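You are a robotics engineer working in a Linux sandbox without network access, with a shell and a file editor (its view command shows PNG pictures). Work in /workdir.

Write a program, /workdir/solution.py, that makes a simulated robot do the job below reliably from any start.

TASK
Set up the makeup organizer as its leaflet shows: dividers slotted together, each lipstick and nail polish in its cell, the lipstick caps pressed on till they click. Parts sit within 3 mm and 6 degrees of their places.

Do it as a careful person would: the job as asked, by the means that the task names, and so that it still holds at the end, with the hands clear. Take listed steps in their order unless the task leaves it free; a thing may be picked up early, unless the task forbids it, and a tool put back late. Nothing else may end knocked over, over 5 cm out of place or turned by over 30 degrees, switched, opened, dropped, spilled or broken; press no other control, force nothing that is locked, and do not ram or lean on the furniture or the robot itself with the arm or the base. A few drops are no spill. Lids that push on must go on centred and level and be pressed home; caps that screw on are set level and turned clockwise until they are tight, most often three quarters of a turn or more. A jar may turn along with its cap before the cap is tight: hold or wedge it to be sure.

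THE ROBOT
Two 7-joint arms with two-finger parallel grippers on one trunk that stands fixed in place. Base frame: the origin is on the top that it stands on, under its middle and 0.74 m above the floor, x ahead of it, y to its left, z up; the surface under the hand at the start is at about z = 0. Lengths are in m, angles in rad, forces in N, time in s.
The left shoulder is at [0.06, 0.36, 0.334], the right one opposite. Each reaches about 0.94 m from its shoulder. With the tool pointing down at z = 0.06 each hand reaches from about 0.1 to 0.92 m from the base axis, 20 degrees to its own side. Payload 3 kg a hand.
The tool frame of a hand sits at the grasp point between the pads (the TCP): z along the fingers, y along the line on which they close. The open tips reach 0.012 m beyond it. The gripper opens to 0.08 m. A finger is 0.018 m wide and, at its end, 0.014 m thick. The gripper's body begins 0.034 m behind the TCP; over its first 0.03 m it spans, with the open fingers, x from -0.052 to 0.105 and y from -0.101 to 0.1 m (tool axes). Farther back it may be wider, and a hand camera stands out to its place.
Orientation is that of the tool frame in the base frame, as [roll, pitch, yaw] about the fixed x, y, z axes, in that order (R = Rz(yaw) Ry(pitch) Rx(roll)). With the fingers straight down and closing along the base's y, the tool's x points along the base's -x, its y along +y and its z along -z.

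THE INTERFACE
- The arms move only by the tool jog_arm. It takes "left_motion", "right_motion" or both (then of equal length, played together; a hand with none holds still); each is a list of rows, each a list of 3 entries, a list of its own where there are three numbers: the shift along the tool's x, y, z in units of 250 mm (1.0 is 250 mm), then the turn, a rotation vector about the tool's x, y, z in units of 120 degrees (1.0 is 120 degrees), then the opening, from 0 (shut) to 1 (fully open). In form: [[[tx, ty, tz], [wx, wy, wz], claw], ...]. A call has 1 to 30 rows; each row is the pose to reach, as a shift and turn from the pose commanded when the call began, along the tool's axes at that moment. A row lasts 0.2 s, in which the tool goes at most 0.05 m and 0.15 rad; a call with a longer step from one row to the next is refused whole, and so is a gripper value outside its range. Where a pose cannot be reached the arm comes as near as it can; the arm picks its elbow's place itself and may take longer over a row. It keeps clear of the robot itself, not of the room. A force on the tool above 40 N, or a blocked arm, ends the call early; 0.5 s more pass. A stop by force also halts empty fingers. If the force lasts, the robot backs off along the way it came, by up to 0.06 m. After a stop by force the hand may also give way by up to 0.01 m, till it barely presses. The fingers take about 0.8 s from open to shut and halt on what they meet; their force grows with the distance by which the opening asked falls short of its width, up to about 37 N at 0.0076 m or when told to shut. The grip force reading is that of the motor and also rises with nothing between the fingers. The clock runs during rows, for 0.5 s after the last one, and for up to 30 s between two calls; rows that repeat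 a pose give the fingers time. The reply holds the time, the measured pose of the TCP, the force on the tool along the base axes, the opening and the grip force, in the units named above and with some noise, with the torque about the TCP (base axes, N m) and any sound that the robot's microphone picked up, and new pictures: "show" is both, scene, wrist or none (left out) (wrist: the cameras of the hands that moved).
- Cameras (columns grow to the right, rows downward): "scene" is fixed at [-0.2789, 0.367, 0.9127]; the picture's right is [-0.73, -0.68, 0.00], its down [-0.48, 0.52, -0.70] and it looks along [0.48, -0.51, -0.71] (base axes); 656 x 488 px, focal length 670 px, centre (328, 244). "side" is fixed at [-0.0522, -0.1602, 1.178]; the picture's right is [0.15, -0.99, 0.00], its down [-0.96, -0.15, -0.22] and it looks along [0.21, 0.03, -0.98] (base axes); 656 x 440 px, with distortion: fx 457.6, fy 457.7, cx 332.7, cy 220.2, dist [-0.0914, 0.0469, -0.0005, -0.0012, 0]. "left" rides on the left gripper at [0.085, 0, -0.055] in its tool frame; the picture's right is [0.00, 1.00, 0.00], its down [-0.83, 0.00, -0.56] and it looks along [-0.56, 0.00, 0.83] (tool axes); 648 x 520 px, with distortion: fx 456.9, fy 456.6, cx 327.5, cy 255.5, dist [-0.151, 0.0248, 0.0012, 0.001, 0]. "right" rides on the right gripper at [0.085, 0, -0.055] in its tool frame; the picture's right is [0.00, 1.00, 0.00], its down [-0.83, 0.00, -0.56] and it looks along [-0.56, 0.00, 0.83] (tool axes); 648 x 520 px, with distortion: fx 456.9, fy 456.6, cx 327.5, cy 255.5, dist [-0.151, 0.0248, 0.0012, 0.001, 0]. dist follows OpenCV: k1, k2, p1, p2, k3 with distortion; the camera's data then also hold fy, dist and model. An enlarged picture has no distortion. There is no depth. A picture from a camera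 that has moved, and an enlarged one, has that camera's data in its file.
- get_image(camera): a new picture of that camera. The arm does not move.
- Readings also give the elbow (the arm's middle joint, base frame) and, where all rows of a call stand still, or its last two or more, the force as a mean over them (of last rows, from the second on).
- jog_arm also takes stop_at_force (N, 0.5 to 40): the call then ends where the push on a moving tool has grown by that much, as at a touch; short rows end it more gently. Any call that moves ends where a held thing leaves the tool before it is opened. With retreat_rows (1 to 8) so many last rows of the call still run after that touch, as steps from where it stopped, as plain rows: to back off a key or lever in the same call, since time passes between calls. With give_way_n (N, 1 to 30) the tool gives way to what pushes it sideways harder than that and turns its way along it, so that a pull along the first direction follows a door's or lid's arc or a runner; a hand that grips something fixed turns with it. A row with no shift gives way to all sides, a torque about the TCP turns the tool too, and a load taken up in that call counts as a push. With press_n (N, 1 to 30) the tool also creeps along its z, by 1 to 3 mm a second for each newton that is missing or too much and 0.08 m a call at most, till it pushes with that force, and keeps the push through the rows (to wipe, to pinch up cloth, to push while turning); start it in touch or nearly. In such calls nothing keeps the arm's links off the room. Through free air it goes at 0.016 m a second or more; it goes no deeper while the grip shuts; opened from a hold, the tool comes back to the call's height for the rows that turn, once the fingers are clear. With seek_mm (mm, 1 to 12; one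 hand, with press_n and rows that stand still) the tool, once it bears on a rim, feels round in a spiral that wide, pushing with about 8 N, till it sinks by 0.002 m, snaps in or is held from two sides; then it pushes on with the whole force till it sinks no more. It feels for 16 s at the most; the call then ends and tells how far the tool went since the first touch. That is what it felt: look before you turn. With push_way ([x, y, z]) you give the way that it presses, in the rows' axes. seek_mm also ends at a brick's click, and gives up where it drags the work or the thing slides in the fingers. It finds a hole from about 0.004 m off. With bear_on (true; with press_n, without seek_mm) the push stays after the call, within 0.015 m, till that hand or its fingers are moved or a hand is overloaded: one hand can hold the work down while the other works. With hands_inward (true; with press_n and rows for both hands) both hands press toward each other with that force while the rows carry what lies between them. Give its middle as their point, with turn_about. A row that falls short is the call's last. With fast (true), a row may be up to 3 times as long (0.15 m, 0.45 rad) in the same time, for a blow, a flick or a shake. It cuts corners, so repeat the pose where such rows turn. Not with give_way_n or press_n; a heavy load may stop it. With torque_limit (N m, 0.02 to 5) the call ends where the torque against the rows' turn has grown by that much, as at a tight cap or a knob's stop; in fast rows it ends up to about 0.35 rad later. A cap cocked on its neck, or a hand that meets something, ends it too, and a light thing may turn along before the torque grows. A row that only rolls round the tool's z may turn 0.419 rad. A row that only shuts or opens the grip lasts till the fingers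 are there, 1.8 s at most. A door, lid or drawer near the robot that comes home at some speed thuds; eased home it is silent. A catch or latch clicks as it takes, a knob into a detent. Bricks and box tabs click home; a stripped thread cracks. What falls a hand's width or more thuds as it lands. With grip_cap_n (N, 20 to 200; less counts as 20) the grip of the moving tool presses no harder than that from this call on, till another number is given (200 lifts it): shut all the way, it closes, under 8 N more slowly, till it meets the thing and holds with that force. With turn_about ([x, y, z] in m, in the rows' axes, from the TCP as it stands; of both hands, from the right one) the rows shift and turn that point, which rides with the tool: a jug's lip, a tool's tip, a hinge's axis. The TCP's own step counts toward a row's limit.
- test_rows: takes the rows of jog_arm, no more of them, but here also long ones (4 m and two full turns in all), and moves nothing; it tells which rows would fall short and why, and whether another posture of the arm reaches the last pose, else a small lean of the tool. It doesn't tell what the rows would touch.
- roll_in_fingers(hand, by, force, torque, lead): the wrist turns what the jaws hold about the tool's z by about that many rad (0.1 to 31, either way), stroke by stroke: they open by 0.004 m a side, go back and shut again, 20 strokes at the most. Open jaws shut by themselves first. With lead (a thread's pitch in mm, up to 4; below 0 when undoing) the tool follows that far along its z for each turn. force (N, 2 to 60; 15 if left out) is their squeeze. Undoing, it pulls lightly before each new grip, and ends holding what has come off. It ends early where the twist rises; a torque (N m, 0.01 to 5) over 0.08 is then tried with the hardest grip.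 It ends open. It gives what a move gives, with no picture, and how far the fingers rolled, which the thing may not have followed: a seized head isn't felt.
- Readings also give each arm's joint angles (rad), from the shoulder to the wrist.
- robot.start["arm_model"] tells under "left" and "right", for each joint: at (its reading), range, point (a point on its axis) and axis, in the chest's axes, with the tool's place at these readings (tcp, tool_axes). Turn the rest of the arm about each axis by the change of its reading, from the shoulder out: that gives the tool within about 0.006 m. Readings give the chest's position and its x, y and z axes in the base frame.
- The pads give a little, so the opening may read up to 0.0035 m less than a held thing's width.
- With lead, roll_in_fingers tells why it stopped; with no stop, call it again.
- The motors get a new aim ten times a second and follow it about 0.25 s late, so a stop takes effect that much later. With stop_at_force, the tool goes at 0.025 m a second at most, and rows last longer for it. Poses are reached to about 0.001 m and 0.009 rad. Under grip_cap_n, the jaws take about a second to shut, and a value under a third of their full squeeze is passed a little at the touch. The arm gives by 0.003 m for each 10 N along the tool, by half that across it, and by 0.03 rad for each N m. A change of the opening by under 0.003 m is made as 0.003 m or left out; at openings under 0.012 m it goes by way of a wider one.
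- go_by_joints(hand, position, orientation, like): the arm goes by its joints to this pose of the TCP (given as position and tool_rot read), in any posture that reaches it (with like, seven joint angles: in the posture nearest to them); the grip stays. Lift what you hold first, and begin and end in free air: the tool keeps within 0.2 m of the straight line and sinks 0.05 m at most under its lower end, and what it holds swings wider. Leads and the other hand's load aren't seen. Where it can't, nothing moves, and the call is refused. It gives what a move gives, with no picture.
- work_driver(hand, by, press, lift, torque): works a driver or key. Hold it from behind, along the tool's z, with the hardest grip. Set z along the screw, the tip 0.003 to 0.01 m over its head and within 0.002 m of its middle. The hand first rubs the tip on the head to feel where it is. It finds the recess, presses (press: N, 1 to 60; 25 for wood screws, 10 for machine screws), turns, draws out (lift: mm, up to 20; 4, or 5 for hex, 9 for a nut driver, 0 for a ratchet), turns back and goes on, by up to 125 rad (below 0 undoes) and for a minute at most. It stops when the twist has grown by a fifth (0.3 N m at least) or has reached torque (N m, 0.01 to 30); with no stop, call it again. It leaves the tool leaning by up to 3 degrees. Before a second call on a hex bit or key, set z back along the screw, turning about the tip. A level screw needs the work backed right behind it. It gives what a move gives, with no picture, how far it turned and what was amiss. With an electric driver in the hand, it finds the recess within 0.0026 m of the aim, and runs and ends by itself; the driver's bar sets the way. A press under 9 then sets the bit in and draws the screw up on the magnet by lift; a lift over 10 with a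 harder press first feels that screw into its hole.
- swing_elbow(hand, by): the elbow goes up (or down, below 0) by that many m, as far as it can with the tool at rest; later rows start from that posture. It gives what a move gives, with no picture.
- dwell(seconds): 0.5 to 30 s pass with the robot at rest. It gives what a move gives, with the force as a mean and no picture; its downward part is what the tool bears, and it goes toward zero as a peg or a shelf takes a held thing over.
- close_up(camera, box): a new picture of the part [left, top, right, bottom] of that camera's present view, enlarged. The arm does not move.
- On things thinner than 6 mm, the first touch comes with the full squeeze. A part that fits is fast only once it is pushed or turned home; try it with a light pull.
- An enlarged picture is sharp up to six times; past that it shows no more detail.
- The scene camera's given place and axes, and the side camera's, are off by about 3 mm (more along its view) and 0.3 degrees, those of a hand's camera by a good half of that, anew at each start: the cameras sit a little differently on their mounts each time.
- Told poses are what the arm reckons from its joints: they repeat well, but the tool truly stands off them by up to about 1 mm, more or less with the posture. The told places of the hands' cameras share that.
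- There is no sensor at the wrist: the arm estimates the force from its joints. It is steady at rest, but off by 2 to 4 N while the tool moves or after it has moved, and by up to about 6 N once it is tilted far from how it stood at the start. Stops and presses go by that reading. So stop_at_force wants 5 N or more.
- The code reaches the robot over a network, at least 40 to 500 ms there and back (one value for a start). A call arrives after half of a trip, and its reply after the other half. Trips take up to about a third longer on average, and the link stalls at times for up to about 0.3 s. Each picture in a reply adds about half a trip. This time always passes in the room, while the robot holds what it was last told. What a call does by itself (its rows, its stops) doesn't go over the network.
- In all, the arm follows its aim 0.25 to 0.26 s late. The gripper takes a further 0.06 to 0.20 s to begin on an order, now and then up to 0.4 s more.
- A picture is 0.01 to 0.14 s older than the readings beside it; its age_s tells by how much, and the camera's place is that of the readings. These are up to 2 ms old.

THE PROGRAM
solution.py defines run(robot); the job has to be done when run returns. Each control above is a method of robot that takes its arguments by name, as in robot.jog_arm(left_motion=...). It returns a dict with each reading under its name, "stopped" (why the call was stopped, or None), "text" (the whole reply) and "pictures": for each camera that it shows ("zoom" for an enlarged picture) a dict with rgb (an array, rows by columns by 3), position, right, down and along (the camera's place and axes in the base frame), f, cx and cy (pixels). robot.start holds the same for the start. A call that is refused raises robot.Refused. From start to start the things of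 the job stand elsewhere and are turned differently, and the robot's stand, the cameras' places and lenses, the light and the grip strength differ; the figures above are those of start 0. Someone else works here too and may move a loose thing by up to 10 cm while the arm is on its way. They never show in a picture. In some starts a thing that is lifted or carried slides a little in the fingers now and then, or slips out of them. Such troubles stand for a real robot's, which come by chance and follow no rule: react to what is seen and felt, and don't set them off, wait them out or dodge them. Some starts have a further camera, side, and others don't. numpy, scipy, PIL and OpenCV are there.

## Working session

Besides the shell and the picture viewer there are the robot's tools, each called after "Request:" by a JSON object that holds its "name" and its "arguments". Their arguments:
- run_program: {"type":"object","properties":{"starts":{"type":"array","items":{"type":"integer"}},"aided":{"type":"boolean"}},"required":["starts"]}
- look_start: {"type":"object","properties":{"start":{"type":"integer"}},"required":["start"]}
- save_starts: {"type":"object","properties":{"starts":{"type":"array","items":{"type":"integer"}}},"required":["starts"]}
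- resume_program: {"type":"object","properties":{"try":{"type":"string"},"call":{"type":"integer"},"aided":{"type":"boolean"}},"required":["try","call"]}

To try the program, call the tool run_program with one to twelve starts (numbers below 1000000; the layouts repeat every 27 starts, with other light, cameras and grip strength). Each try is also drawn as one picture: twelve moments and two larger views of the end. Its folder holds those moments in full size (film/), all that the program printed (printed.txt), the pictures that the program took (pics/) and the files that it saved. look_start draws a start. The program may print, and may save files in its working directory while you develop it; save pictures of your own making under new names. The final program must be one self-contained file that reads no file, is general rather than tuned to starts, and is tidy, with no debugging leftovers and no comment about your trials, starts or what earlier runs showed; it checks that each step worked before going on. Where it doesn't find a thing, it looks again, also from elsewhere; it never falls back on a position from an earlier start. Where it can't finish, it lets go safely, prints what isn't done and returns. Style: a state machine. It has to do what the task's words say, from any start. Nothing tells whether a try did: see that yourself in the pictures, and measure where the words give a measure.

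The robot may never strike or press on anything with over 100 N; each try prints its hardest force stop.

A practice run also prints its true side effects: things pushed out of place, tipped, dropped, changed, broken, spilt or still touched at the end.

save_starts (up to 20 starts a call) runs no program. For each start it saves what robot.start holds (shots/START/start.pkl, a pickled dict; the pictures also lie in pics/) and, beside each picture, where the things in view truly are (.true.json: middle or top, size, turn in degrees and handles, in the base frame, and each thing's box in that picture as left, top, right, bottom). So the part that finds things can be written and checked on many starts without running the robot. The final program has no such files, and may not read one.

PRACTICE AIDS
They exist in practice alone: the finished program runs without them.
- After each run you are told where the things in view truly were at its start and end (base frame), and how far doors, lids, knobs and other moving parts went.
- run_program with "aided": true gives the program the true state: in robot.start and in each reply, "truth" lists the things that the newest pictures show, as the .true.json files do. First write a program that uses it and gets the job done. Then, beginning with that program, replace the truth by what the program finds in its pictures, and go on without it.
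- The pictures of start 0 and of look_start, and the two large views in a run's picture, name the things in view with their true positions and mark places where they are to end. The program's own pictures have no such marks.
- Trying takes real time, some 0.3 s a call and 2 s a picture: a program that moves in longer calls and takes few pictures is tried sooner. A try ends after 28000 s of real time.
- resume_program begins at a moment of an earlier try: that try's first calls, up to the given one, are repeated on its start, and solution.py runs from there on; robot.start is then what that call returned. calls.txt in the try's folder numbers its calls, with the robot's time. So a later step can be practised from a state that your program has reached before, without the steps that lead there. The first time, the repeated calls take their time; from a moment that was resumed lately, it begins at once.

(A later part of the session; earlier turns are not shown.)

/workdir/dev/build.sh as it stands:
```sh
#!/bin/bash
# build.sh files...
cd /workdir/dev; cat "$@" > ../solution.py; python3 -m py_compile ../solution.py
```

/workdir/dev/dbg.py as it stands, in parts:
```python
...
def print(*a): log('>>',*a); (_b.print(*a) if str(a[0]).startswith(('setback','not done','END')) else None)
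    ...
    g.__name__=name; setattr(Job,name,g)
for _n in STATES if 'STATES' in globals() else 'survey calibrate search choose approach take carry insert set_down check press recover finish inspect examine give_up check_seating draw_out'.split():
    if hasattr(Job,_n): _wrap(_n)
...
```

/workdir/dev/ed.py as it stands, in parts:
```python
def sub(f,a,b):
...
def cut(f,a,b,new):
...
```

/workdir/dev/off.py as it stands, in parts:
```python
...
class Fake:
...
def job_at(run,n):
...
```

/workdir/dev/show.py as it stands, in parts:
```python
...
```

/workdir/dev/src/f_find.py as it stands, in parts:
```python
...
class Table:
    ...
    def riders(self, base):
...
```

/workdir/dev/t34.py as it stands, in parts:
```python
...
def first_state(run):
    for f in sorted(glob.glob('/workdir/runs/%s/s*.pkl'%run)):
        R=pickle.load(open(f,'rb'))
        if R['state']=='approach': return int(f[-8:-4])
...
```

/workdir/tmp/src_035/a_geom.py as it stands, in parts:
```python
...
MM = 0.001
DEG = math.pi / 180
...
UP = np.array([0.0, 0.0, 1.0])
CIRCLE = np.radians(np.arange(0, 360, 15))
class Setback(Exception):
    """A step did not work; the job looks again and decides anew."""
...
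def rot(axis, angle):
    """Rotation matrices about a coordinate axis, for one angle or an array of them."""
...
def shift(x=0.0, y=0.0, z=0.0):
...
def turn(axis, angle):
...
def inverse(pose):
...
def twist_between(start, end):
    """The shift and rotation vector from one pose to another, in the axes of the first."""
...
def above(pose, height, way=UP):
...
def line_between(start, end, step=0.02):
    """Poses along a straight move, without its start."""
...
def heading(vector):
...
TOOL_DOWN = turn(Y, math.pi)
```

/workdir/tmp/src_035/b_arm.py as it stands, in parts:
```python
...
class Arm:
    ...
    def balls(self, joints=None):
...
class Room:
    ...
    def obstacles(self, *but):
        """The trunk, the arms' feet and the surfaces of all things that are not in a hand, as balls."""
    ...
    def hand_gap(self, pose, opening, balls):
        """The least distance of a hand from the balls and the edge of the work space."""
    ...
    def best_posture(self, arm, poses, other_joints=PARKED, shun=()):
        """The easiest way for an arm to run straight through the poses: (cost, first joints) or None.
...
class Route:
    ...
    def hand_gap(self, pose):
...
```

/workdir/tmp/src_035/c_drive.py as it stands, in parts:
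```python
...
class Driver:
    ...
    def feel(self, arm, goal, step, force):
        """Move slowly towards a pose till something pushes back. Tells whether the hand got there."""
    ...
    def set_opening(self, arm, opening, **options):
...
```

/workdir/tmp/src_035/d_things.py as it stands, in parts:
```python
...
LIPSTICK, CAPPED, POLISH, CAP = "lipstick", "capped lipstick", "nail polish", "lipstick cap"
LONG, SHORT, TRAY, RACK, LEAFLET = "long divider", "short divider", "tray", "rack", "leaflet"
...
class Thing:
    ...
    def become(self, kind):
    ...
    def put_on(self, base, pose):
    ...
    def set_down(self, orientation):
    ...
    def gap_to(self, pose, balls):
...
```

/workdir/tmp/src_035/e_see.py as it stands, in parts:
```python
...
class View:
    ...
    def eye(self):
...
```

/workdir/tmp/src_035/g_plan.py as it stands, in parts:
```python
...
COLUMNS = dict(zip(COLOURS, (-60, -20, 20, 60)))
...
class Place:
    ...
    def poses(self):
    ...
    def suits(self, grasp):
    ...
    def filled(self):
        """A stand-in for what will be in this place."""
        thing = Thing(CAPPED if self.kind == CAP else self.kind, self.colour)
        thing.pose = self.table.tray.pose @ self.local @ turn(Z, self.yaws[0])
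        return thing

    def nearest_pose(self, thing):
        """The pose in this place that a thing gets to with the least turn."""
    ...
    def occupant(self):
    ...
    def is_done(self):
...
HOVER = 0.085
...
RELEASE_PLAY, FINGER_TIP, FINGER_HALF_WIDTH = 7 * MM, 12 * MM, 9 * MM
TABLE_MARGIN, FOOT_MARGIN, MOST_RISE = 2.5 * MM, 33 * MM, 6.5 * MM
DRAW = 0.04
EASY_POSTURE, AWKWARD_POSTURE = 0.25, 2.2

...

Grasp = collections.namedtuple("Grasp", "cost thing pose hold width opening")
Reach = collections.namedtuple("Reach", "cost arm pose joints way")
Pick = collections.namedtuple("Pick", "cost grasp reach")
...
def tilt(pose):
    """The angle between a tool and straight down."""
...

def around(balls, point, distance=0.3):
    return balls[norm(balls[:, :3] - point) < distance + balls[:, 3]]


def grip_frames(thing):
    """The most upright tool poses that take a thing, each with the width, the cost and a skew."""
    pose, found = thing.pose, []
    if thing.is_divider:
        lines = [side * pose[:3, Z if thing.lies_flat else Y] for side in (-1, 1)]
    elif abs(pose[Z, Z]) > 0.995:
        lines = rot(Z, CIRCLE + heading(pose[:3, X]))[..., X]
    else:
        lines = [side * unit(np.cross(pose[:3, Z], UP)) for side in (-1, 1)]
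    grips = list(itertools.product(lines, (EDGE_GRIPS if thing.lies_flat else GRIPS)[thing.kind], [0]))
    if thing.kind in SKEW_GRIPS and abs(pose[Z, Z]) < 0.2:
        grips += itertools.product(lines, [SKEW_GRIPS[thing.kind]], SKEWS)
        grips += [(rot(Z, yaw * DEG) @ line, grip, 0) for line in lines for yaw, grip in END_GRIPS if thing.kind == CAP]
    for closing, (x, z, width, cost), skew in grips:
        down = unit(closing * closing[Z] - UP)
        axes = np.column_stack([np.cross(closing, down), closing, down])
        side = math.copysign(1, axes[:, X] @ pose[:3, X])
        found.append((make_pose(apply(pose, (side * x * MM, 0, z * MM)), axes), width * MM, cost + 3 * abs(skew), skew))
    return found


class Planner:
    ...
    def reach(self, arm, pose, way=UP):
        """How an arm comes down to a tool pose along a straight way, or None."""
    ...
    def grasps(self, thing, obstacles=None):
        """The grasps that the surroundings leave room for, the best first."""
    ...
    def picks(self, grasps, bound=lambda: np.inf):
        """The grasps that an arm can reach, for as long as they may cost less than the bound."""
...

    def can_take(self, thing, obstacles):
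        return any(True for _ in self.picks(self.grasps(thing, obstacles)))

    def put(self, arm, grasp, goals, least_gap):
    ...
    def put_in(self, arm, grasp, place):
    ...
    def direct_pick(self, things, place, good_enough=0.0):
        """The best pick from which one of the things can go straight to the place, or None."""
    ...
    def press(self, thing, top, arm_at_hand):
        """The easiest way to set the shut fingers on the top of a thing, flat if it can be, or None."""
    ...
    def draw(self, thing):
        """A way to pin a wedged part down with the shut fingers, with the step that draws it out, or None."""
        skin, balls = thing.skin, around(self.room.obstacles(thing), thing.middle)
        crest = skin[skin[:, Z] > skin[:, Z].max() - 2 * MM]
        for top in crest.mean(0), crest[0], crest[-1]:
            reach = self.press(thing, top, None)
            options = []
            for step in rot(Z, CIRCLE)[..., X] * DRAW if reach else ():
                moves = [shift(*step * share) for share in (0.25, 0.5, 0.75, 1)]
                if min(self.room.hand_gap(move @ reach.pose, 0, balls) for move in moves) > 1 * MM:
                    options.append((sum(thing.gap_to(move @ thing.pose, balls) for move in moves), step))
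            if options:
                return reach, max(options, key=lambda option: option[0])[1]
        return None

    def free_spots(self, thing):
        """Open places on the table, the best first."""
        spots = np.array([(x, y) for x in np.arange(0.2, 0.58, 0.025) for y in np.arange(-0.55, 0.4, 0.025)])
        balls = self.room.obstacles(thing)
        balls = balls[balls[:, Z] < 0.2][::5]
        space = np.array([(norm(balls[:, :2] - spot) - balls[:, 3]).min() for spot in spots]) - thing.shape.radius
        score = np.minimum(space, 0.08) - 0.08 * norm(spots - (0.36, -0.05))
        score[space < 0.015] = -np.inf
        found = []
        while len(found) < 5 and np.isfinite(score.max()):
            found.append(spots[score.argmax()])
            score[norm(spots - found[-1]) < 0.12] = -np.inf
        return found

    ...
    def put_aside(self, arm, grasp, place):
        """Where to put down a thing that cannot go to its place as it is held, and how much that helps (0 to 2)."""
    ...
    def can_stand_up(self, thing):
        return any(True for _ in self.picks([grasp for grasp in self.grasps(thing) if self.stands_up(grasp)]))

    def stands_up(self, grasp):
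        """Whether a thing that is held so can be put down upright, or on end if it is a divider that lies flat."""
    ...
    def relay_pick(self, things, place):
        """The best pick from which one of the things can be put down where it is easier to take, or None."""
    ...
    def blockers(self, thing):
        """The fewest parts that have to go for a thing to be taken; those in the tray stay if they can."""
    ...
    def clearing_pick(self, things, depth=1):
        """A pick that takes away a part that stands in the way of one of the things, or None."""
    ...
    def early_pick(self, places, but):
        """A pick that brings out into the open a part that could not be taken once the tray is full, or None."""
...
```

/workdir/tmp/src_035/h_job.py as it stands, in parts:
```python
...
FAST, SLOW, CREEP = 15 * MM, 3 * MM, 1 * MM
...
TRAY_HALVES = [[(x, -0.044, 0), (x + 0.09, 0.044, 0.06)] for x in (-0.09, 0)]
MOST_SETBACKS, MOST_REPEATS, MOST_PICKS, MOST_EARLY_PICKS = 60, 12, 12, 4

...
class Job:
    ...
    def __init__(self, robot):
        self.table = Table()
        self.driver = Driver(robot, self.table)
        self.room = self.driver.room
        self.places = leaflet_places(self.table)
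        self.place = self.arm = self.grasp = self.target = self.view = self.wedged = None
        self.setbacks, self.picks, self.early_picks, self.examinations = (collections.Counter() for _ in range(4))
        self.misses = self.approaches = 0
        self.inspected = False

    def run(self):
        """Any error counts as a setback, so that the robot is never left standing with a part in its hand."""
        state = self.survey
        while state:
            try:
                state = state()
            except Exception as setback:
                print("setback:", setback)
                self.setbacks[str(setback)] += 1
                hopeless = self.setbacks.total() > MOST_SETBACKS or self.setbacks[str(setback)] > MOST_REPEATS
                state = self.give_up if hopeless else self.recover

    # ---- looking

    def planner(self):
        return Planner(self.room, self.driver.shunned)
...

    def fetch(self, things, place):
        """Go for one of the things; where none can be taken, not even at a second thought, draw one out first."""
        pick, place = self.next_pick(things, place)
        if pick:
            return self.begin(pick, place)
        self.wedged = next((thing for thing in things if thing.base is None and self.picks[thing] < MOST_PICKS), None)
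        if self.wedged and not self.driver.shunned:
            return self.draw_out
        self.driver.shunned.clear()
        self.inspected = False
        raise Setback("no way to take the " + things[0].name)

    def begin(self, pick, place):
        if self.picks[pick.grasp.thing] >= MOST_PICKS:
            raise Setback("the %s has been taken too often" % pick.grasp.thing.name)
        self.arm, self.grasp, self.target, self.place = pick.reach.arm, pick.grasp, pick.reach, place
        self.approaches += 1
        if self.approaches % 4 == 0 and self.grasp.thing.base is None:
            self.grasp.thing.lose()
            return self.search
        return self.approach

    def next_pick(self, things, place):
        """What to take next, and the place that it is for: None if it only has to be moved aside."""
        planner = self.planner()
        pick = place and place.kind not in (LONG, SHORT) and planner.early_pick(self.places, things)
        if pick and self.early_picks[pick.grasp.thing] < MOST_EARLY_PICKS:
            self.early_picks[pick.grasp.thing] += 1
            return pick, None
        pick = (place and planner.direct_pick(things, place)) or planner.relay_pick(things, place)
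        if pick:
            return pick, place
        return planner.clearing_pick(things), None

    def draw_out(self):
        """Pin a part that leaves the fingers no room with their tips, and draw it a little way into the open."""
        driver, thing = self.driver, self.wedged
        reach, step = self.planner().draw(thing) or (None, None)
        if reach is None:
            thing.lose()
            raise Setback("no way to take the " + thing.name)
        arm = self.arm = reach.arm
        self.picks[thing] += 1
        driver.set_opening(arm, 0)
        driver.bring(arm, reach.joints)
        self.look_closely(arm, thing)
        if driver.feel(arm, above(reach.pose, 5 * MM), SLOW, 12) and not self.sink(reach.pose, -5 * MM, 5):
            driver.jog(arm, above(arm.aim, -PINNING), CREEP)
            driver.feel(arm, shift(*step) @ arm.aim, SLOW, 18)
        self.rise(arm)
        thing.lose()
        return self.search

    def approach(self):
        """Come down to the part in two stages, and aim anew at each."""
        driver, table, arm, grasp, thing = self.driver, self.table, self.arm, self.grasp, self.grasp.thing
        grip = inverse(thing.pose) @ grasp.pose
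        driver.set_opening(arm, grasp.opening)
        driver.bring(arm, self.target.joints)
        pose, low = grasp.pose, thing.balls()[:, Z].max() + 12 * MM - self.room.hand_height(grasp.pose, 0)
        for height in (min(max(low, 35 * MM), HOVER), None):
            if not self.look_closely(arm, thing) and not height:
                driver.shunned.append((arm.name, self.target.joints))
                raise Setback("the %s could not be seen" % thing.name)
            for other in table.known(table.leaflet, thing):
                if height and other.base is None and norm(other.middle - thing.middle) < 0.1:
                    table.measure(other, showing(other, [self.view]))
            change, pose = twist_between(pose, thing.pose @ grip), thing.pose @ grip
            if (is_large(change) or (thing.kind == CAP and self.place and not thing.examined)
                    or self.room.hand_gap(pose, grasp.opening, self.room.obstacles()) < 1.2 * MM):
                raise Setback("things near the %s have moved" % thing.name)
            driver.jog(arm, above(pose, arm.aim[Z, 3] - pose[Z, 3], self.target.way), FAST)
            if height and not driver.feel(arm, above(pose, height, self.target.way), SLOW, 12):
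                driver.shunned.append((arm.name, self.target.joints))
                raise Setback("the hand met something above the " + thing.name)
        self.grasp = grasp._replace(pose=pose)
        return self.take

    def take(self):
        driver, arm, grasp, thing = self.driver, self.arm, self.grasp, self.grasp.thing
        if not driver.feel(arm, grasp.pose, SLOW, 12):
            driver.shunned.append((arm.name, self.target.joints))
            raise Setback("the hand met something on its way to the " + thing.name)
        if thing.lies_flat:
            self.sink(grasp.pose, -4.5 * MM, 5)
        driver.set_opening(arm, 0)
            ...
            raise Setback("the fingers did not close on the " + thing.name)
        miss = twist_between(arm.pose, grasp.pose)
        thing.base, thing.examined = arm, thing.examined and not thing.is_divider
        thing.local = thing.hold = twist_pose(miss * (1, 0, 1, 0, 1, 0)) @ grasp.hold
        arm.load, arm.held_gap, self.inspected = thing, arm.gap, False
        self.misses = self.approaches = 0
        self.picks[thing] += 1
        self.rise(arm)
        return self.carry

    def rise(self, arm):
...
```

Request:
{"name": "run_program", "arguments": {"starts": [213,214], "aided": true}}

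```text
start 213: the program ran to its end; ended at 1929 s after 912 calls; force stops 0; side effects: none; picture: runs/037_start213/film.png
truly, at the start (base frame, m): makeup organizer middle [0.388, -0.139, 0.017], turned 5.0 degrees; long divider middle [0.408, 0.118, 0.022], turned -102.0 degrees; short divider middle [0.369, 0.126, 0.022], turned -102.0 degrees; short divider middle [0.329, 0.134, 0.022], turned -102.0 degrees; short divider middle [0.29, 0.142, 0.022], turned -102.0 degrees; red lipstick middle [0.162, -0.459, 0.033], turned 161.0 degrees; red nail polish middle [0.242, -0.048, 0.036], turned 35.0 degrees; pink lipstick middle [0.317, -0.489, 0.033], turned -145.0 degrees; pink nail polish middle [0.102, -0.153, 0.036], turned -40.0 degrees; orange lipstick middle [0.496, -0.333, 0.033], turned -85.0 degrees; orange nail polish middle [0.346, -0.012, 0.036], turned 40.0 degrees; purple lipstick middle [0.245, -0.176, 0.033], turned -58.0 degrees; purple nail polish middle [0.346, -0.324, 0.036], turned 166.0 degrees; lipstick cap middle [0.237, -0.4, 0.012], turned 161.0 degrees; lipstick cap middle [0.394, -0.459, 0.012], turned -178.0 degrees; lipstick cap middle [0.296, -0.405, 0.012], turned 132.0 degrees
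truly, at the end (base frame, m): makeup organizer middle [0.367, -0.093, 0.017], turned 7.0 degrees; long divider middle [0.368, -0.097, 0.024], turned 7.0 degrees; short divider middle [0.328, -0.098, 0.024], turned 97.0 degrees; short divider middle [0.407, -0.088, 0.024], turned 97.0 degrees; short divider middle [0.367, -0.093, 0.024], turned 97.0 degrees; red lipstick middle [0.309, -0.121, 0.043], turned -162.0 degrees; red nail polish middle [0.306, -0.084, 0.046], turned -172.0 degrees; pink lipstick middle [0.349, -0.115, 0.043], turned -108.0 degrees; pink nail polish middle [0.346, -0.079, 0.046], turned -83.0 degrees; orange lipstick middle [0.389, -0.11, 0.043], turned -78.0 degrees; orange nail polish middle [0.386, -0.074, 0.046], turned -83.0 degrees; purple lipstick middle [0.429, -0.106, 0.043], turned -6.0 degrees; purple nail polish middle [0.425, -0.069, 0.046], turned 97.0 degrees; lipstick cap middle [0.429, -0.106, 0.063], turned 66.0 degrees; lipstick cap middle [0.309, -0.121, 0.063], turned -23.0 degrees; lipstick cap middle [0.389, -0.11, 0.063], turned -51.0 degrees
setback: the views of the tray disagree
END t=1929 real=1873 setbacks=1

start 214: the program ran to its end; ended at 1424 s after 810 calls; force stops 0; side effects: none; picture: runs/037_start214/film.png
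truly, at the start (base frame, m): makeup organizer middle [0.155, -0.125, 0.017], turned 116.0 degrees; long divider middle [0.492, 0.249, 0.022], turned -85.0 degrees; short divider middle [0.452, 0.246, 0.022], turned -85.0 degrees; short divider middle [0.412, 0.243, 0.022], turned -85.0 degrees; short divider middle [0.372, 0.239, 0.022], turned -85.0 degrees; red lipstick middle [0.465, -0.146, 0.033], turned 121.0 degrees; red nail polish middle [0.373, -0.043, 0.036], turned 6.0 degrees; pink lipstick middle [0.311, -0.052, 0.033], turned -36.0 degrees; pink nail polish middle [0.386, -0.112, 0.036], turned -118.0 degrees; orange lipstick middle [0.452, -0.227, 0.033], turned 58.0 degrees; orange nail polish middle [0.303, -0.19, 0.036], turned 106.0 degrees; purple lipstick middle [0.453, -0.042, 0.033], turned 86.0 degrees; purple nail polish middle [0.367, -0.404, 0.036], turned 30.0 degrees; lipstick cap middle [0.191, 0.057, 0.012], turned -36.0 degrees; lipstick cap middle [0.531, -0.371, 0.012], turned 123.0 degrees; lipstick cap middle [0.173, -0.302, 0.012], turned -31.0 degrees
truly, at the end (base frame, m): makeup organizer middle [0.155, -0.125, 0.017], turned 116.0 degrees; long divider middle [0.158, -0.124, 0.024], turned 116.0 degrees; short divider middle [0.154, -0.125, 0.024], turned -154.0 degrees; short divider middle [0.172, -0.162, 0.024], turned -154.0 degrees; short divider middle [0.137, -0.09, 0.024], turned -154.0 degrees; red lipstick middle [0.199, -0.17, 0.043], turned -32.0 degrees; red nail polish middle [0.166, -0.186, 0.046], turned 116.0 degrees; pink lipstick middle [0.182, -0.136, 0.043], turned 111.0 degrees; pink nail polish middle [0.15, -0.15, 0.046], turned -154.0 degrees; orange lipstick middle [0.164, -0.098, 0.043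], turned -35.0 degrees; orange nail polish middle [0.132, -0.114, 0.046], turned 115.0 degrees; purple lipstick middle [0.147, -0.063, 0.043], turned 52.0 degrees; purple nail polish middle [0.114, -0.078, 0.046], turned -63.0 degrees; lipstick cap middle [0.199, -0.17, 0.063], turned -35.0 degrees; lipstick cap middle [0.164, -0.098, 0.063], turned -2.0 degrees; lipstick cap middle [0.182, -0.136, 0.063], turned 85.0 degrees
setback: things near the lipstick cap have moved
END t=1424 real=1418 setbacks=1
```

```bash
cd /workdir/dev; ./build.sh src/*.py; cmp ../solution.py ../tmp/solution_035.py && echo clean; export OMP_NUM_THREADS=1; for s in 213 214; do ./lg 037_start$s 0 3000 'APPROACH|setback|SET_DOWN' | cut -c1-70 | tr '\n' ';' | sed 's/APPROACH//g'; echo; done; cat t20.py | head -30; sed -n 1,25p lib.py
```

```text
clean
49 >> setback: the views of the tray disagree; #97 [180s] long divider right tilt 0; #143 [280s] short divider right tilt 0; #187 [367s] short divider left tilt 0; #221 [430s] short divider right tilt 0; #260 [504s] red lipstick right tilt 52; #292 [576s] pink lipstick right tilt 25; #324 [648s] orange lipstick right tilt 0; #354 [714s] purple lipstick left tilt 0; #415 [850s] cap right tilt 38; #467 [954s] cap left tilt 12;SET_DOWN #492 [1023s] cap left tilt 12; #501 [1039s] cap left tilt 46; #556 [1146s] cap right tilt 46;SET_DOWN #580 [1210s] cap right tilt 46; #589 [1226s] cap left tilt 46; #646 [1340s] cap right tilt 38;SET_DOWN #669 [1407s] cap right tilt 38; #678 [1425s] cap right tilt 12;SET_DOWN #695 [1483s] cap right tilt 12; #704 [1499s] cap left tilt 52; #762 [1614s] red nail polish left tilt 0; #794 [1683s] pink nail polish left tilt 0; #827 [1752s] orange nail polish left tilt 0; #858 [1816s] purple nail polish left tilt 12;908 >>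 END t=1929 real=1873 setbacks=1;
 #79 [122s] long divider left tilt 0; #116 [193s] short divider left tilt 0; #150 [246s] short divider left tilt 0; #184 [299s] short divider left tilt 0; #219 [350s] red lipstick left tilt 0; #251 [412s] pink lipstick left tilt 0; #282 [474s] orange lipstick left tilt 0; #314 [534s] purple lipstick left tilt 12; #372 [638s] cap left tilt 46; #429 [733s] cap right tilt 52; #486 [836s] cap right tilt 12;498 >> setback: things near the cap have moved; #502 [868s] cap right tilt 38; #555 [957s] pink nail polish left tilt 0;SET_DOWN #572 [993s] pink nail polish left tilt 0; #581 [1008s] cap right tilt 12;SET_DOWN #601 [1044s] cap right tilt 0; #610 [1058s] cap left tilt 38; #662 [1145s] red nail polish left tilt 12; #693 [1205s] pink nail polish left tilt 0; #725 [1273s] orange nail polish left tilt 0; #757 [1332s] purple nail polish left tilt 12;806 >> END t=1424 real=1418 setbacks=1;
from show import *
from show import _load
S=np.array([1e3,1e3,1e3,57.3,57.3,57.3])
def allpics(run):
    return [int(f[-8:-4]) for f in sorted(glob.glob('/workdir/runs/%s/p*.pkl'%run))]
def recal(run):
    arms=mkarms(); vs=[]
    for n in allpics(run):
        p=getpic(run,n)
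        if p['tag'] not in('survey','calibrate'): break
        v=mkview(p,arms); last=p
        if p['tag']=='calibrate': vs.append(v)
    T=restore(last)[0]
    for n,a in arms.items():
        e=calibrate(a,[v for v in vs if v.arm is a],T); print(n,'%.2fmm'%(e*1e3),twist_between(np.eye(4),a.mount_error)*S,T.tray.middle*1e3,heading(T.tray.pose[:3,0])/DEG)
    return {n:a.mount_error for n,a in arms.items()}
IMS=[]
if __name__=='__main__':
  run=sys.argv[1]; M=recal(run); hold=None
  for n in allpics(run):
    p=getpic(run,n)
    if p['tag']=='approach': hold=None
    if p['tag'] not in('carry','insert') or n>int(sys.argv[2]): continue
    for k in M: p['before']['arms'][k]=(M[k],)+p['before']['arms'][k][1:]
    T,v,arms=restore(p,'before'); a=v.arm; th=a.load
    th.hold=th.local if hold is None else hold; h0=th.hold
    t0=time.time(); s=T.measure_held(th,v); hold=th.hold
    if str(n) in sys.argv[3:]: IMS.append(overlay(v,T.known(T.leaflet),[th],k=500,margin=25))
    c=[t for t in p['truth'] if t['name']==th.name]
    t=min(c,key=lambda t:norm(np.array(t['centre'])-th.middle)) if c else None
import glob,os,pickle,time
_src=''.join(open(f).read() for f in sorted(glob.glob(os.path.dirname(os.path.abspath(__file__))+'/src/*.py')))
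open('/workdir/tmp/_all.py','w').write(_src)
exec(compile(_src,'/workdir/tmp/_all.py','exec'))
from load import loadrun; from mont import mont
np.set_printoptions(precision=3, suppress=True, linewidth=200)
ALLT=pickle.load(open('/workdir/dev/allt.pkl','rb'))
START=pickle.load(open('/workdir/shots/0/start.pkl','rb'))
def mkarms(): return {n:Arm(n,START) for n in('left','right')}
def mkview(p,arms):
    for a in arms.values(): a.read(p['state'])
    a=arms[p['camera']]; o=[b for b in arms.values() if b is not a][0]
    v=View(p,a,np.concatenate([TRUNK,a.balls()[BALL_LINK<=1],o.balls()])); v.rgb=p['rgb']; v.size=np.array(v.rgb.shape[1::-1]); return v
def truth_things(T):
    out=[]
    inv={v:k for k,v in COLOURS.items()}
    for t in T:
        n=t['name'];c=np.array(t['centre']);col=inv.get(n.split()[0])
        kind={'makeup organizer':TRAY}.get(n,n if not col else n.split(' ',1)[1])
        try: th=Thing(kind,col)
        except Exception: continue
        if kind not in (TRAY,LONG,SHORT,CAP,LIPSTICK,POLISH): continue
        R=turn(Z,t['yaw']*DEG)
        if kind==CAP and t['tilt']>45: R=R@turn(Y,t['tilt']*DEG)
        th.pose=shift(*c)@R@shift(*-th.shape.middle); out.append(th)
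```

```bash
cd /workdir/dev; export OMP_NUM_THREADS=1; cat > cases.py <<'E'
from t34 import *
def move(th,x,y,yaw=None,axis=X):
    d=0 if yaw is None else yaw*DEG-heading(th.pose[:3,axis])
    m=th.middle; th.pose=shift(x,y,m[2])@turn(Z,d)@shift(*-m)@th.pose
def case213(n=221,dx=0,dy=0):
    J=job_at('037_start213',n); move(J.table.tray,0.388+dx,-0.139+dy,5.3); return J
def case214(n=581):
    J=job_at('037_start214',n); return J
E
cat > /tmp/a.py <<'E'
from cases import *
J=case213(); T=J.table; P=J.planner(); room=J.room
print('leaflet',T.leaflet.pose[:3,3],T.leaflet.pose[:3,:3].T, 'high',T.high)
pl=next(p for p in J.places if not p.is_done()); print(pl.name,pl.local[:3,3])
d=[p for p in T.parts if p.kind==SHORT and p.base is T.rack][0]
for g in P.grasps(d):
    if not pl.suits(g): continue
    pose=pl.poses()[0]@inverse(g.hold); balls=around(room.obstacles(d),pose[:3,3]); op=g.width+RELEASE_PLAY
    print(g.hold[:3,3],'tilt %.0f'%(tilt(pose)/DEG),'x',pose[:3,0],'gap %.1f'%(1e3*room.hand_gap(pose,op,balls)),'noleaf %.1f'%(1e3*room.hand_gap(pose,op,around(room.obstacles(d,T.leaflet),pose[:3,3]))),
      'up10/20: %.1f %.1f'%tuple(1e3*room.hand_gap(above(pose,h),op,balls) for h in (.01,.02)),[None if (r:=P.reach(a,pose)) is None else round(r.cost,1) for a in room.arms])
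print(T.leaflet.balls()[0], T.leaflet.shape.spacing)
E
./py /tmp/a.py
```

```text
leaflet [ 0.5   -0.078  0.001] [[ 0.865  0.007 -0.501]
 [-0.006  1.     0.005]
 [ 0.501 -0.001  0.865]] high [0.734 0.9  ]
short divider [0.04 0.   0.01]
[0.018 0.    0.028] tilt 0 x [ 0.092 -0.996 -0.   ] gap 1.0 noleaf 6.8 up10/20: 4.8 10.1 [np.float64(0.7), np.float64(0.3)]
[ 0.018 -0.     0.028] tilt 0 x [-0.092  0.996  0.   ] gap -1.9 noleaf 2.7 up10/20: 2.7 7.3 [np.float64(0.0), np.float64(0.8)]
[ 0.012 -0.     0.031] tilt 12 x [-0.091  0.974  0.208] gap -1.9 noleaf 0.4 up10/20: -0.6 5.5 [np.float64(0.1), np.float64(0.8)]
[0.012 0.    0.031] tilt 12 x [ 0.09  -0.974  0.207] gap 0.8 noleaf 7.6 up10/20: 6.6 10.9 [np.float64(0.8), np.float64(0.2)]
[0.023 0.    0.024] tilt 12 x [ 0.091 -0.974 -0.208] gap -1.4 noleaf 4.6 up10/20: 1.8 7.6 [np.float64(0.6), np.float64(0.8)]
[ 0.023 -0.     0.024] tilt 12 x [-0.09   0.974 -0.207] gap -1.2 noleaf 2.7 up10/20: 3.7 8.6 [np.float64(0.2), np.float64(1.0)]
[0.028 0.    0.018] tilt 25 x [ 0.084 -0.902 -0.423] gap -8.0 noleaf 3.1 up10/20: -2.1 0.8 [np.float64(0.6), np.float64(0.8)]
[ 0.028 -0.     0.018] tilt 25 x [-0.083  0.903 -0.422] gap -4.3 noleaf 2.1 up10/20: -0.2 4.7 [np.float64(0.8), np.float64(1.1)]
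[0.004 0.    0.033] tilt 25 x [ 0.083 -0.903  0.422] gap -1.4 noleaf 6.6 up10/20: 2.4 7.7 [np.float64(0.8), np.float64(0.2)]
[ 0.004 -0.     0.033] tilt 25 x [-0.084  0.902  0.423] gap -10.9 noleaf -0.8 up10/20: -3.4 -2.4 [np.float64(0.1), np.float64(0.7)]
[-0.018 -0.     0.028] tilt 0 x [-0.092  0.996  0.   ] gap 1.0 noleaf 6.8 up10/20: 4.8 10.1 [np.float64(0.0), np.float64(0.7)]
[-0.018  0.     0.028] tilt 0 x [ 0.092 -0.996 -0.   ] gap -1.9 noleaf 2.7 up10/20: 2.7 7.3 [np.float64(0.6), np.float64(0.4)]
[ 0.031 -0.     0.013] tilt 34 x [-0.076  0.826 -0.559] gap -4.3 noleaf 1.3 up10/20: -3.4 2.8 [np.float64(0.9), np.float64(1.1)]
[0.031 0.    0.013] tilt 34 x [ 0.077 -0.825 -0.56 ] gap -8.7 noleaf 1.7 up10/20: -8.4 -0.5 [np.float64(0.6), np.float64(1.0)]
[ 0.032 -0.     0.01 ] tilt 39 x [-0.071  0.774 -0.629] gap -6.6 noleaf 0.8 up10/20: -4.2 0.4 [np.float64(1.0), np.float64(1.1)]
[0.032 0.    0.01 ] tilt 39 x [ 0.072 -0.773 -0.63 ] gap -9.5 noleaf 2.0 up10/20: -8.7 -3.6 [np.float64(0.6), np.float64(1.0)]
[-0.003 -0.     0.033] tilt 38 x [-0.073  0.784  0.616] gap -11.6 noleaf -0.6 up10/20: -11.3 -3.4 [np.float64(0.2), np.float64(0.8)]
[-0.003  0.     0.033] tilt 38 x [ 0.072 -0.785  0.615] gap -4.6 noleaf 5.5 up10/20: -0.9 3.7 [np.float64(0.9), np.float64(0.3)]
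[-0.012  0.     0.031] tilt 12 x [ 0.091 -0.974 -0.208] gap -1.9 noleaf 0.4 up10/20: -0.6 5.5 [np.float64(0.6), np.float64(0.8)]
[-0.012 -0.     0.031] tilt 12 x [-0.09   0.974 -0.207] gap 0.8 noleaf 7.6 up10/20: 6.6 10.9 [np.float64(0.3), np.float64(1.0)]
[-0.023 -0.     0.024] tilt 12 x [-0.091  0.974  0.208] gap -1.4 noleaf 4.6 up10/20: 1.8 7.6 [np.float64(0.1), np.float64(0.8)]
[-0.023  0.     0.024] tilt 12 x [ 0.09  -0.974  0.207] gap -1.2 noleaf 2.7 up10/20: 3.7 8.6 [np.float64(0.7), np.float64(0.2)]
[-0.028 -0.     0.018] tilt 25 x [-0.084  0.902  0.423] gap -8.0 noleaf 3.1 up10/20: -2.1 0.8 [np.float64(0.1), np.float64(0.7)]
[-0.028  0.     0.018] tilt 25 x [ 0.083 -0.903  0.422] gap -4.3 noleaf 2.1 up10/20: -0.2 4.7 [np.float64(0.8), np.float64(0.3)]
[-0.004 -0.     0.033] tilt 25 x [-0.083  0.903 -0.422] gap -1.4 noleaf 6.6 up10/20: 2.4 7.7 [np.float64(0.9), np.float64(1.2)]
[-0.004  0.     0.033] tilt 25 x [ 0.084 -0.902 -0.423] gap -10.9 noleaf -0.8 up10/20: -3.4 -2.4 [np.float64(0.6), np.float64(0.7)]
[0.001 0.    0.033] tilt 34 x [ 0.077 -0.825 -0.56 ] gap -11.6 noleaf -0.9 up10/20: -9.1 -3.4 [np.float64(0.6), np.float64(0.9)]
[ 0.001 -0.     0.033] tilt 34 x [-0.076  0.826 -0.559] gap -2.7 noleaf 5.6 up10/20: -0.2 5.3 [np.float64(0.9), np.float64(1.1)]
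[-0.031  0.     0.011] tilt 38 x [ 0.072 -0.785  0.615] gap -6.1 noleaf 0.9 up10/20: -4.1 0.8 [np.float64(0.9), np.float64(0.3)]
[-0.031 -0.     0.011] tilt 38 x [-0.073  0.784  0.616] gap -8.8 noleaf 1.8 up10/20: -8.7 -2.9 [np.float64(0.1), np.float64(0.9)]
[0.004 0.    0.033] tilt 39 x [ 0.072 -0.773 -0.63 ] gap -11.6 noleaf -0.7 up10/20: -11.6 -3.5 [np.float64(0.8), np.float64(0.8)]
[ 0.004 -0.     0.033] tilt 39 x [-0.071  0.774 -0.629] gap -5.1 noleaf 5.4 up10/20: -1.0 3.3 [np.float64(1.0), np.float64(1.0)]
[ 0.502 -0.289 -0.     0.011] 0.017201485723945798
```

```bash
cd /workdir/dev; export OMP_NUM_THREADS=1; cat > /tmp/b.py <<'E'
from cases import *
J=job_at('037_start214',610); T=J.table; room=J.room
cap=[p for p in T.parts if p.kind==CAP][0]; print(len([p for p in T.parts if p.kind==CAP]))
for yaw in (57,57+90):
  for flip in (0,):
    cap.pose=shift(0.14,-0.262,0)@cap.set_down(turn(Z,(yaw+flip)*DEG)@turn(Y,90*DEG)); P=J.planner()
    print('axis yaw',yaw)
    for lab,ob in (('all',room.obstacles()),('noparts',room.obstacles(*[p for p in T.parts if not p.is_divider])),('notray',room.obstacles(*T.parts,T.tray)),('none',room.obstacles()[-1:]+5)):
        g=P.grasps(cap,ob); print('  ',lab,len(g),len(list(P.picks(g))),[(round(tilt(x.pose)/DEG),round(x.width*1e3)) for x in g[:8]])
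    print('   blockers',[b.name for b in P.blockers(cap)]); d=P.draw(cap); print('   draw',d and (d[0].arm.name,tilt(d[0].pose)/DEG,d[0].pose[:3,3],d[1]))
    r=P.press(cap,cap.middle+(0,0,0.012),None); print('   press',r and (r.arm.name,tilt(r.pose)/DEG,r.cost))
E
./py /tmp/b.py
```

```text
1
axis yaw 57
   all 1 0 [(12, 24)]
   noparts 7 0 [(0, 24), (12, 24), (12, 24), (12, 24), (12, 24), (12, 24), (12, 24)]
   notray 49 15 [(12, 24), (25, 24), (0, 24), (34, 24), (12, 24), (12, 24), (38, 24), (46, 24)]
   none 198 15 [(0, 24), (0, 24), (12, 24), (12, 24), (12, 24), (12, 24), (0, 24), (0, 24)]
   blockers []
   draw None
   press None
axis yaw 147
   all 0 0 []
   noparts 1 0 [(12, 35)]
   notray 15 2 [(12, 35), (25, 35), (34, 35), (38, 35), (46, 35), (52, 35), (25, 42), (34, 42)]
   none 198 2 [(0, 24), (0, 24), (12, 24), (12, 24), (12, 24), (12, 24), (0, 24), (0, 24)]
   blockers []
   draw None
   press None
```

```bash
cd /workdir/dev; export OMP_NUM_THREADS=1; cat > /tmp/e.py <<'E'
from ed import *
sub('g',"""        thing.pose = self.table.tray.pose @ self.local @ turn(Z, self.yaws[0])
        return thing
""","""        thing.base, thing.local = self.table.tray, self.local @ turn(Z, self.yaws[0])
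        return thing
""")
sub('g',"DRAW = 0.04\n","DRAW, SLIDES = 0.04, (0.04, 0.08, 0.12)\n")
sub('g',"""
Grasp = collections""","""# The tray is pinched by the wall of a cell: where (mm), and the turn of the fingers.
WALL_GRIPS = ([(x, y, yaw) for x in COLUMNS.values() for y in (-39, 39) for yaw in (0, 180)]
              + [(x, y, yaw) for x in (-83, 83) for y in (-20, 16) for yaw in (-90, 90)])
WALL_GRIP_HEIGHT, WALL_THICKNESS = 35 * MM, 9.9 * MM

Grasp = collections""")
sub('g',"""def around(balls, point""","""def stages(step):
    \"\"\"The shifts that lead along a step.\"\"\"
    return line_between(np.eye(4), shift(*step), 0.01)


def around(balls, point""")
sub('g',"""    pose, found = thing.pose, []
    if thing.is_divider:
        lines""","""    pose, found = thing.pose, []
    if thing.kind == TRAY:
        return [(pose @ shift(x * MM, y * MM, WALL_GRIP_HEIGHT) @ turn(Z, yaw * DEG) @ TOOL_DOWN, WALL_THICKNESS, 0, 0)
                for x, y, yaw in WALL_GRIPS]
    if thing.is_divider:
        lines""")
sub('g',"""                moves = [shift(*step * share) for share in (0.25, 0.5, 0.75, 1)]
""","""                moves = stages(step)
""")
sub('g',"""    def can_take(self, thing, obstacles):
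        return any(True for _ in self.picks(self.grasps(thing, obstacles)))
""","""    def can_take(self, thing, obstacles=None):
        return any(self.picks(self.grasps(thing, obstacles)))

    def can_fill(self, place):
        return any(self.picks(filter(place.suits, self.grasps(place.filled()))))
""")
sub('g',"""        return any(True for _ in self.picks([grasp for grasp in self.grasps(thing) if self.stands_up(grasp)]))
""","""        return any(self.picks(filter(self.stands_up, self.grasps(thing))))
""")
sub('g',"""    def free_spots(self, thing):
""","""    def slide(self, things):
        \"\"\"A pick of the tray, with a step that slides it to where one of the things can be taken, or None.\"\"\"
        room, tray = self.room, self.table.tray
        balls = room.obstacles(tray, *self.table.riders(tray))
        picks = sorted(itertools.islice(self.picks(self.grasps(tray)), 60), key=lambda pick: pick.cost)
        for length in SLIDES if picks else ():
            for step, pick in itertools.product(self.helpful_steps(things, length, balls), picks):
                pose, moves = pick.grasp.pose, stages(step)
                if min(room.hand_gap(move @ pose, pick.grasp.opening, balls) for move in moves) > 2 * MM:
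                    poses = [above(pose, HOVER), pose, moves[-1] @ pose, above(moves[-1] @ pose, HOVER)]
                    found = room.best_posture(pick.reach.arm, poses, shun=self.shunned)
                    if found:
                        return pick._replace(reach=pick.reach._replace(joints=found[1], way=UP)), step
        return None

    def helpful_steps(self, things, length, balls):
        \"\"\"The steps of the tray that meet none of the balls and let one of the things be taken, the best first.\"\"\"
        tray, start, found = self.table.tray, self.table.tray.pose, []
        least_gap = min(tray.gap_to(start, balls) - 1 * MM, 5 * MM)
        for step in rot(Z, CIRCLE[::2])[..., X] * length:
            if min(tray.gap_to(move @ start, balls) for move in stages(step)) > least_gap:
                tray.pose = shift(*step) @ start
                grasps = sorted((grasp for thing in things for grasp in self.grasps(thing)), key=lambda g: g.cost)
                if any(self.picks(grasps)):
                    found.append((len(grasps), step))
                tray.pose = start
        return [step for _, step in sorted(found, key=lambda option: -option[0])]

    def free_spots(self, thing):
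""")
cut('h',"    def fetch(self, things, place):","    def begin(self","""    def fetch(self, things, place):
        \"\"\"Go for one of the things. Where the hand has no room at them or at their place, make some first.\"\"\"
        planner = self.planner()
        pick = place and place.kind not in (LONG, SHORT) and planner.early_pick(self.places, things)
        if pick and self.early_picks[pick.grasp.thing] < MOST_EARLY_PICKS:
            self.early_picks[pick.grasp.thing] += 1
            return self.begin(pick, None)
        pick = place and planner.direct_pick(things, place)
        if not pick and place and not planner.can_fill(place):
            self.cramped = [place.filled()]
            return self.make_room
        pick, self.cramped = pick or planner.relay_pick(things, place), things
        return self.begin(pick, place) if pick else self.make_room

    def make_room(self):
        \"\"\"Move a loose part away, else slide the tray, else take a part out of it, else draw the cramped one out.\"\"\"
        planner, things = self.planner(), self.cramped
        loose = [thing for thing in things if thing.base is None and self.picks[thing] < MOST_PICKS]
        pick = planner.clearing_pick(things)
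        if pick and pick.grasp.thing.base is None:
            return self.begin(pick, None)
        if self.driver.shunned:
            self.driver.shunned.clear()
            return self.choose
        slide = self.picks[self.table.tray] < MOST_SLIDES and planner.slide(things)
        if slide:
            pick, self.step = slide
        if slide or (pick and loose):
            return self.begin(pick, None)
        if loose:
            self.cramped = loose
            return self.draw_out
        self.inspected = False
        raise Setback("no room for the hand at the " + things[0].name)

""")
cut('h',"    def next_pick(self","    def draw_out","")
sub('h',"driver, thing = self.driver, self.wedged","driver, thing = self.driver, self.cramped[0]")
sub('h',"self.view = self.wedged = None","self.view = self.cramped = self.step = None")
sub('h',"MOST_SETBACKS, MOST_REPEATS, MOST_PICKS, MOST_EARLY_PICKS = 60, 12, 12, 4","MOST_SETBACKS, MOST_REPEATS, MOST_PICKS, MOST_EARLY_PICKS, MOST_SLIDES = 60, 12, 12, 4, 4")
sub('h',"""        self.grasp = grasp._replace(pose=pose)
        return self.take

    def take(self):
""","""        self.grasp = grasp._replace(pose=pose)
        return self.grip

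    def grip(self):
""")
sub('h',"""        miss = twist_between(arm.pose, grasp.pose)
""","""        self.misses = self.approaches = 0
        self.picks[thing] += 1
        self.inspected = False
        return self.slide_tray if thing is self.table.tray else self.lift

    def slide_tray(self):
        arm, tray = self.arm, self.table.tray
        start = arm.pose
        self.driver.feel(arm, shift(*self.step) @ arm.aim, SLOW, 12)
        tray.pose = shift(*(arm.pose - start)[:2, 3]) @ tray.pose
        self.driver.set_opening(arm, self.grasp.width + RELEASE_PLAY)
        self.rise(arm)
        return self.check

    def lift(self):
        arm, grasp, thing = self.arm, self.grasp, self.grasp.thing
        miss = twist_between(arm.pose, grasp.pose)
""")
sub('h',"""        arm.load, arm.held_gap, self.inspected = thing, arm.gap, False
        self.misses = self.approaches = 0
        self.picks[thing] += 1
""","""        arm.load, arm.held_gap = thing, arm.gap
""")
sub('dbg.py',"approach take carry","approach grip slide_tray make_room carry")
E
./py /tmp/e.py; sed -n '/def choose/,/def approach/p' src/h_job.py | head -20 >/dev/null
cat > t60.py <<'E'
# teleporting play-through that uses the job's own states
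from cases import *
def play2(J,limit=45):
    T=J.table; out=[]
    for p in T.parts: p.examined=True
    for step in range(limit):
        place=next((p for p in J.places if not p.is_done()),None)
        if place is None: return True,out
        placed=[p.occupant() for p in J.places]; things=[p for p in place.parts if p in T.parts and p not in placed]
        t0=time.time(); J.approaches=0
        try:
            st=J.fetch(things,place); room=st==J.make_room
            if room: st=st()
        except Setback as e: return False,out+[str(e)]
        if st==J.draw_out: return False,out+['draw '+J.cramped[0].name]
        th,arm,pl,P=J.grasp.thing,J.arm,J.place,J.planner(); J.picks[th]+=1
        if th is T.tray:
            th.pose=shift(*J.step)@th.pose; out.append('SLIDE for %s %s %s tilt %.0f (%.0fs)'%(J.cramped[0].name,(J.step[:2]*1e3).round(),arm.name[0],tilt(J.grasp.pose)/DEG,time.time()-t0)); continue
        put=pl and P.put_in(arm,J.grasp,pl)
        if put:
            th.put_on(T.tray,pl.nearest_pose(th))
            if pl.kind==CAP: T.parts.remove(th); pl.lipstick.become(CAPPED)
        else:
            use,put=P.put_aside(arm,J.grasp,pl)
            if put is None: return False,out+['no put']
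            th.put_on(None,put.pose@J.grasp.hold)
            out.append('%s%s u%.1f (%.0fs)'%('CLEAR ' if room else 'EARLY '*(pl is None),th.name[-8:],use,time.time()-t0))
    return False,out+['endless']
def c214():
    J=job_at('037_start214',610); cap=[p for p in J.table.parts if p.kind==CAP][0]
    cap.pose=shift(0.14,-0.262,0)@cap.set_down(turn(Z,57*DEG)@turn(Y,90*DEG)); return J
def last_state(run): return int(sorted(glob.glob('/workdir/runs/%s/s*.pkl'%run))[-1][-8:-4])
CASES={'213':case213,'214':c214,'162':lambda:job_at('033_start162',923),'166':lambda:job_at('033_start166',389),'168':lambda:job_at('033_start168',1065),'160':lambda:job_at('033_start160',980)}
def one(k): return k,play2(CASES[k]())
if __name__=='__main__':
    with mp.Pool(2) as P:
        for r in P.imap(one,sys.argv[1:] or CASES): print(*r,flush=True)
E
timeout 570 ./py t60.py
```

```text
213 (True, ['SLIDE for short divider [-20. -35.] l tilt 0 (5s)', 'tick cap u2.0 (18s)'])
214 (False, ['draw lipstick cap'])multiprocessing.pool.RemoteTraceback: 
"""
Traceback (most recent call last):
  File "/workdir/dev/t60.py", line 34, in one
    def one(k): return k,play2(CASES[k]())
                         ~~~~~^^^^^^^^^^^^
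  File "/workdir/dev/t60.py", line 12, in play2
    st=J.fetch(things,place); room=st==J.make_room
  File "/workdir/tmp/_all.py", line 2265, in fetch
    pick = place and planner.direct_pick(things, place)
                     ~~~~~~~~~~~~~~~~~~~^^^^^^^^^^^^^^^
  File "/workdir/tmp/_all.py", line 1877, in direct_pick
    grasps = sorted((grasp for thing in things for grasp in self.grasps(thing)), key=lambda grasp: grasp.cost)
  File "/workdir/tmp/_all.py", line 1877, in <genexpr>
    grasps = sorted((grasp for thing in things for grasp in self.grasps(thing)), key=lambda grasp: grasp.cost)
                                                            ~~~~~~~~~~~^^^^^^^
  File "/workdir/tmp/_all.py", line 1807, in grasps
    room, own, found = self.room, thing.balls(), []
                                  ~~~~~~~~~~~^^
  File "/workdir/tmp/_all.py", line 887, in balls
    return np.column_stack([self.skin, np.full(len(self.shape.skin), radius)])
                            ^^^^^^^^^
  File "/workdir/tmp/_all.py", line 883, in skin
    return apply(self.pose, self.shape.skin)
  File "/workdir/tmp/_all.py", line 59, in apply
    return np.asarray(points, float) @ pose[:3, :3].T + pose[:3, 3]
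                                       ~~~~^^^^^^^^
TypeError: 'NoneType' object is not subscriptable
"""

The above exception was the direct cause of the following exception:

Traceback (most recent call last):
  File "/workdir/dev/t60.py", line 37, in <module>
    for r in P.imap(one,sys.argv[1:] or CASES): print(*r,flush=True)
             ~~~~~~^^^^^^^^^^^^^^^^^^^^^^^^^^^
TypeError: 'NoneType' object is not subscriptable
```

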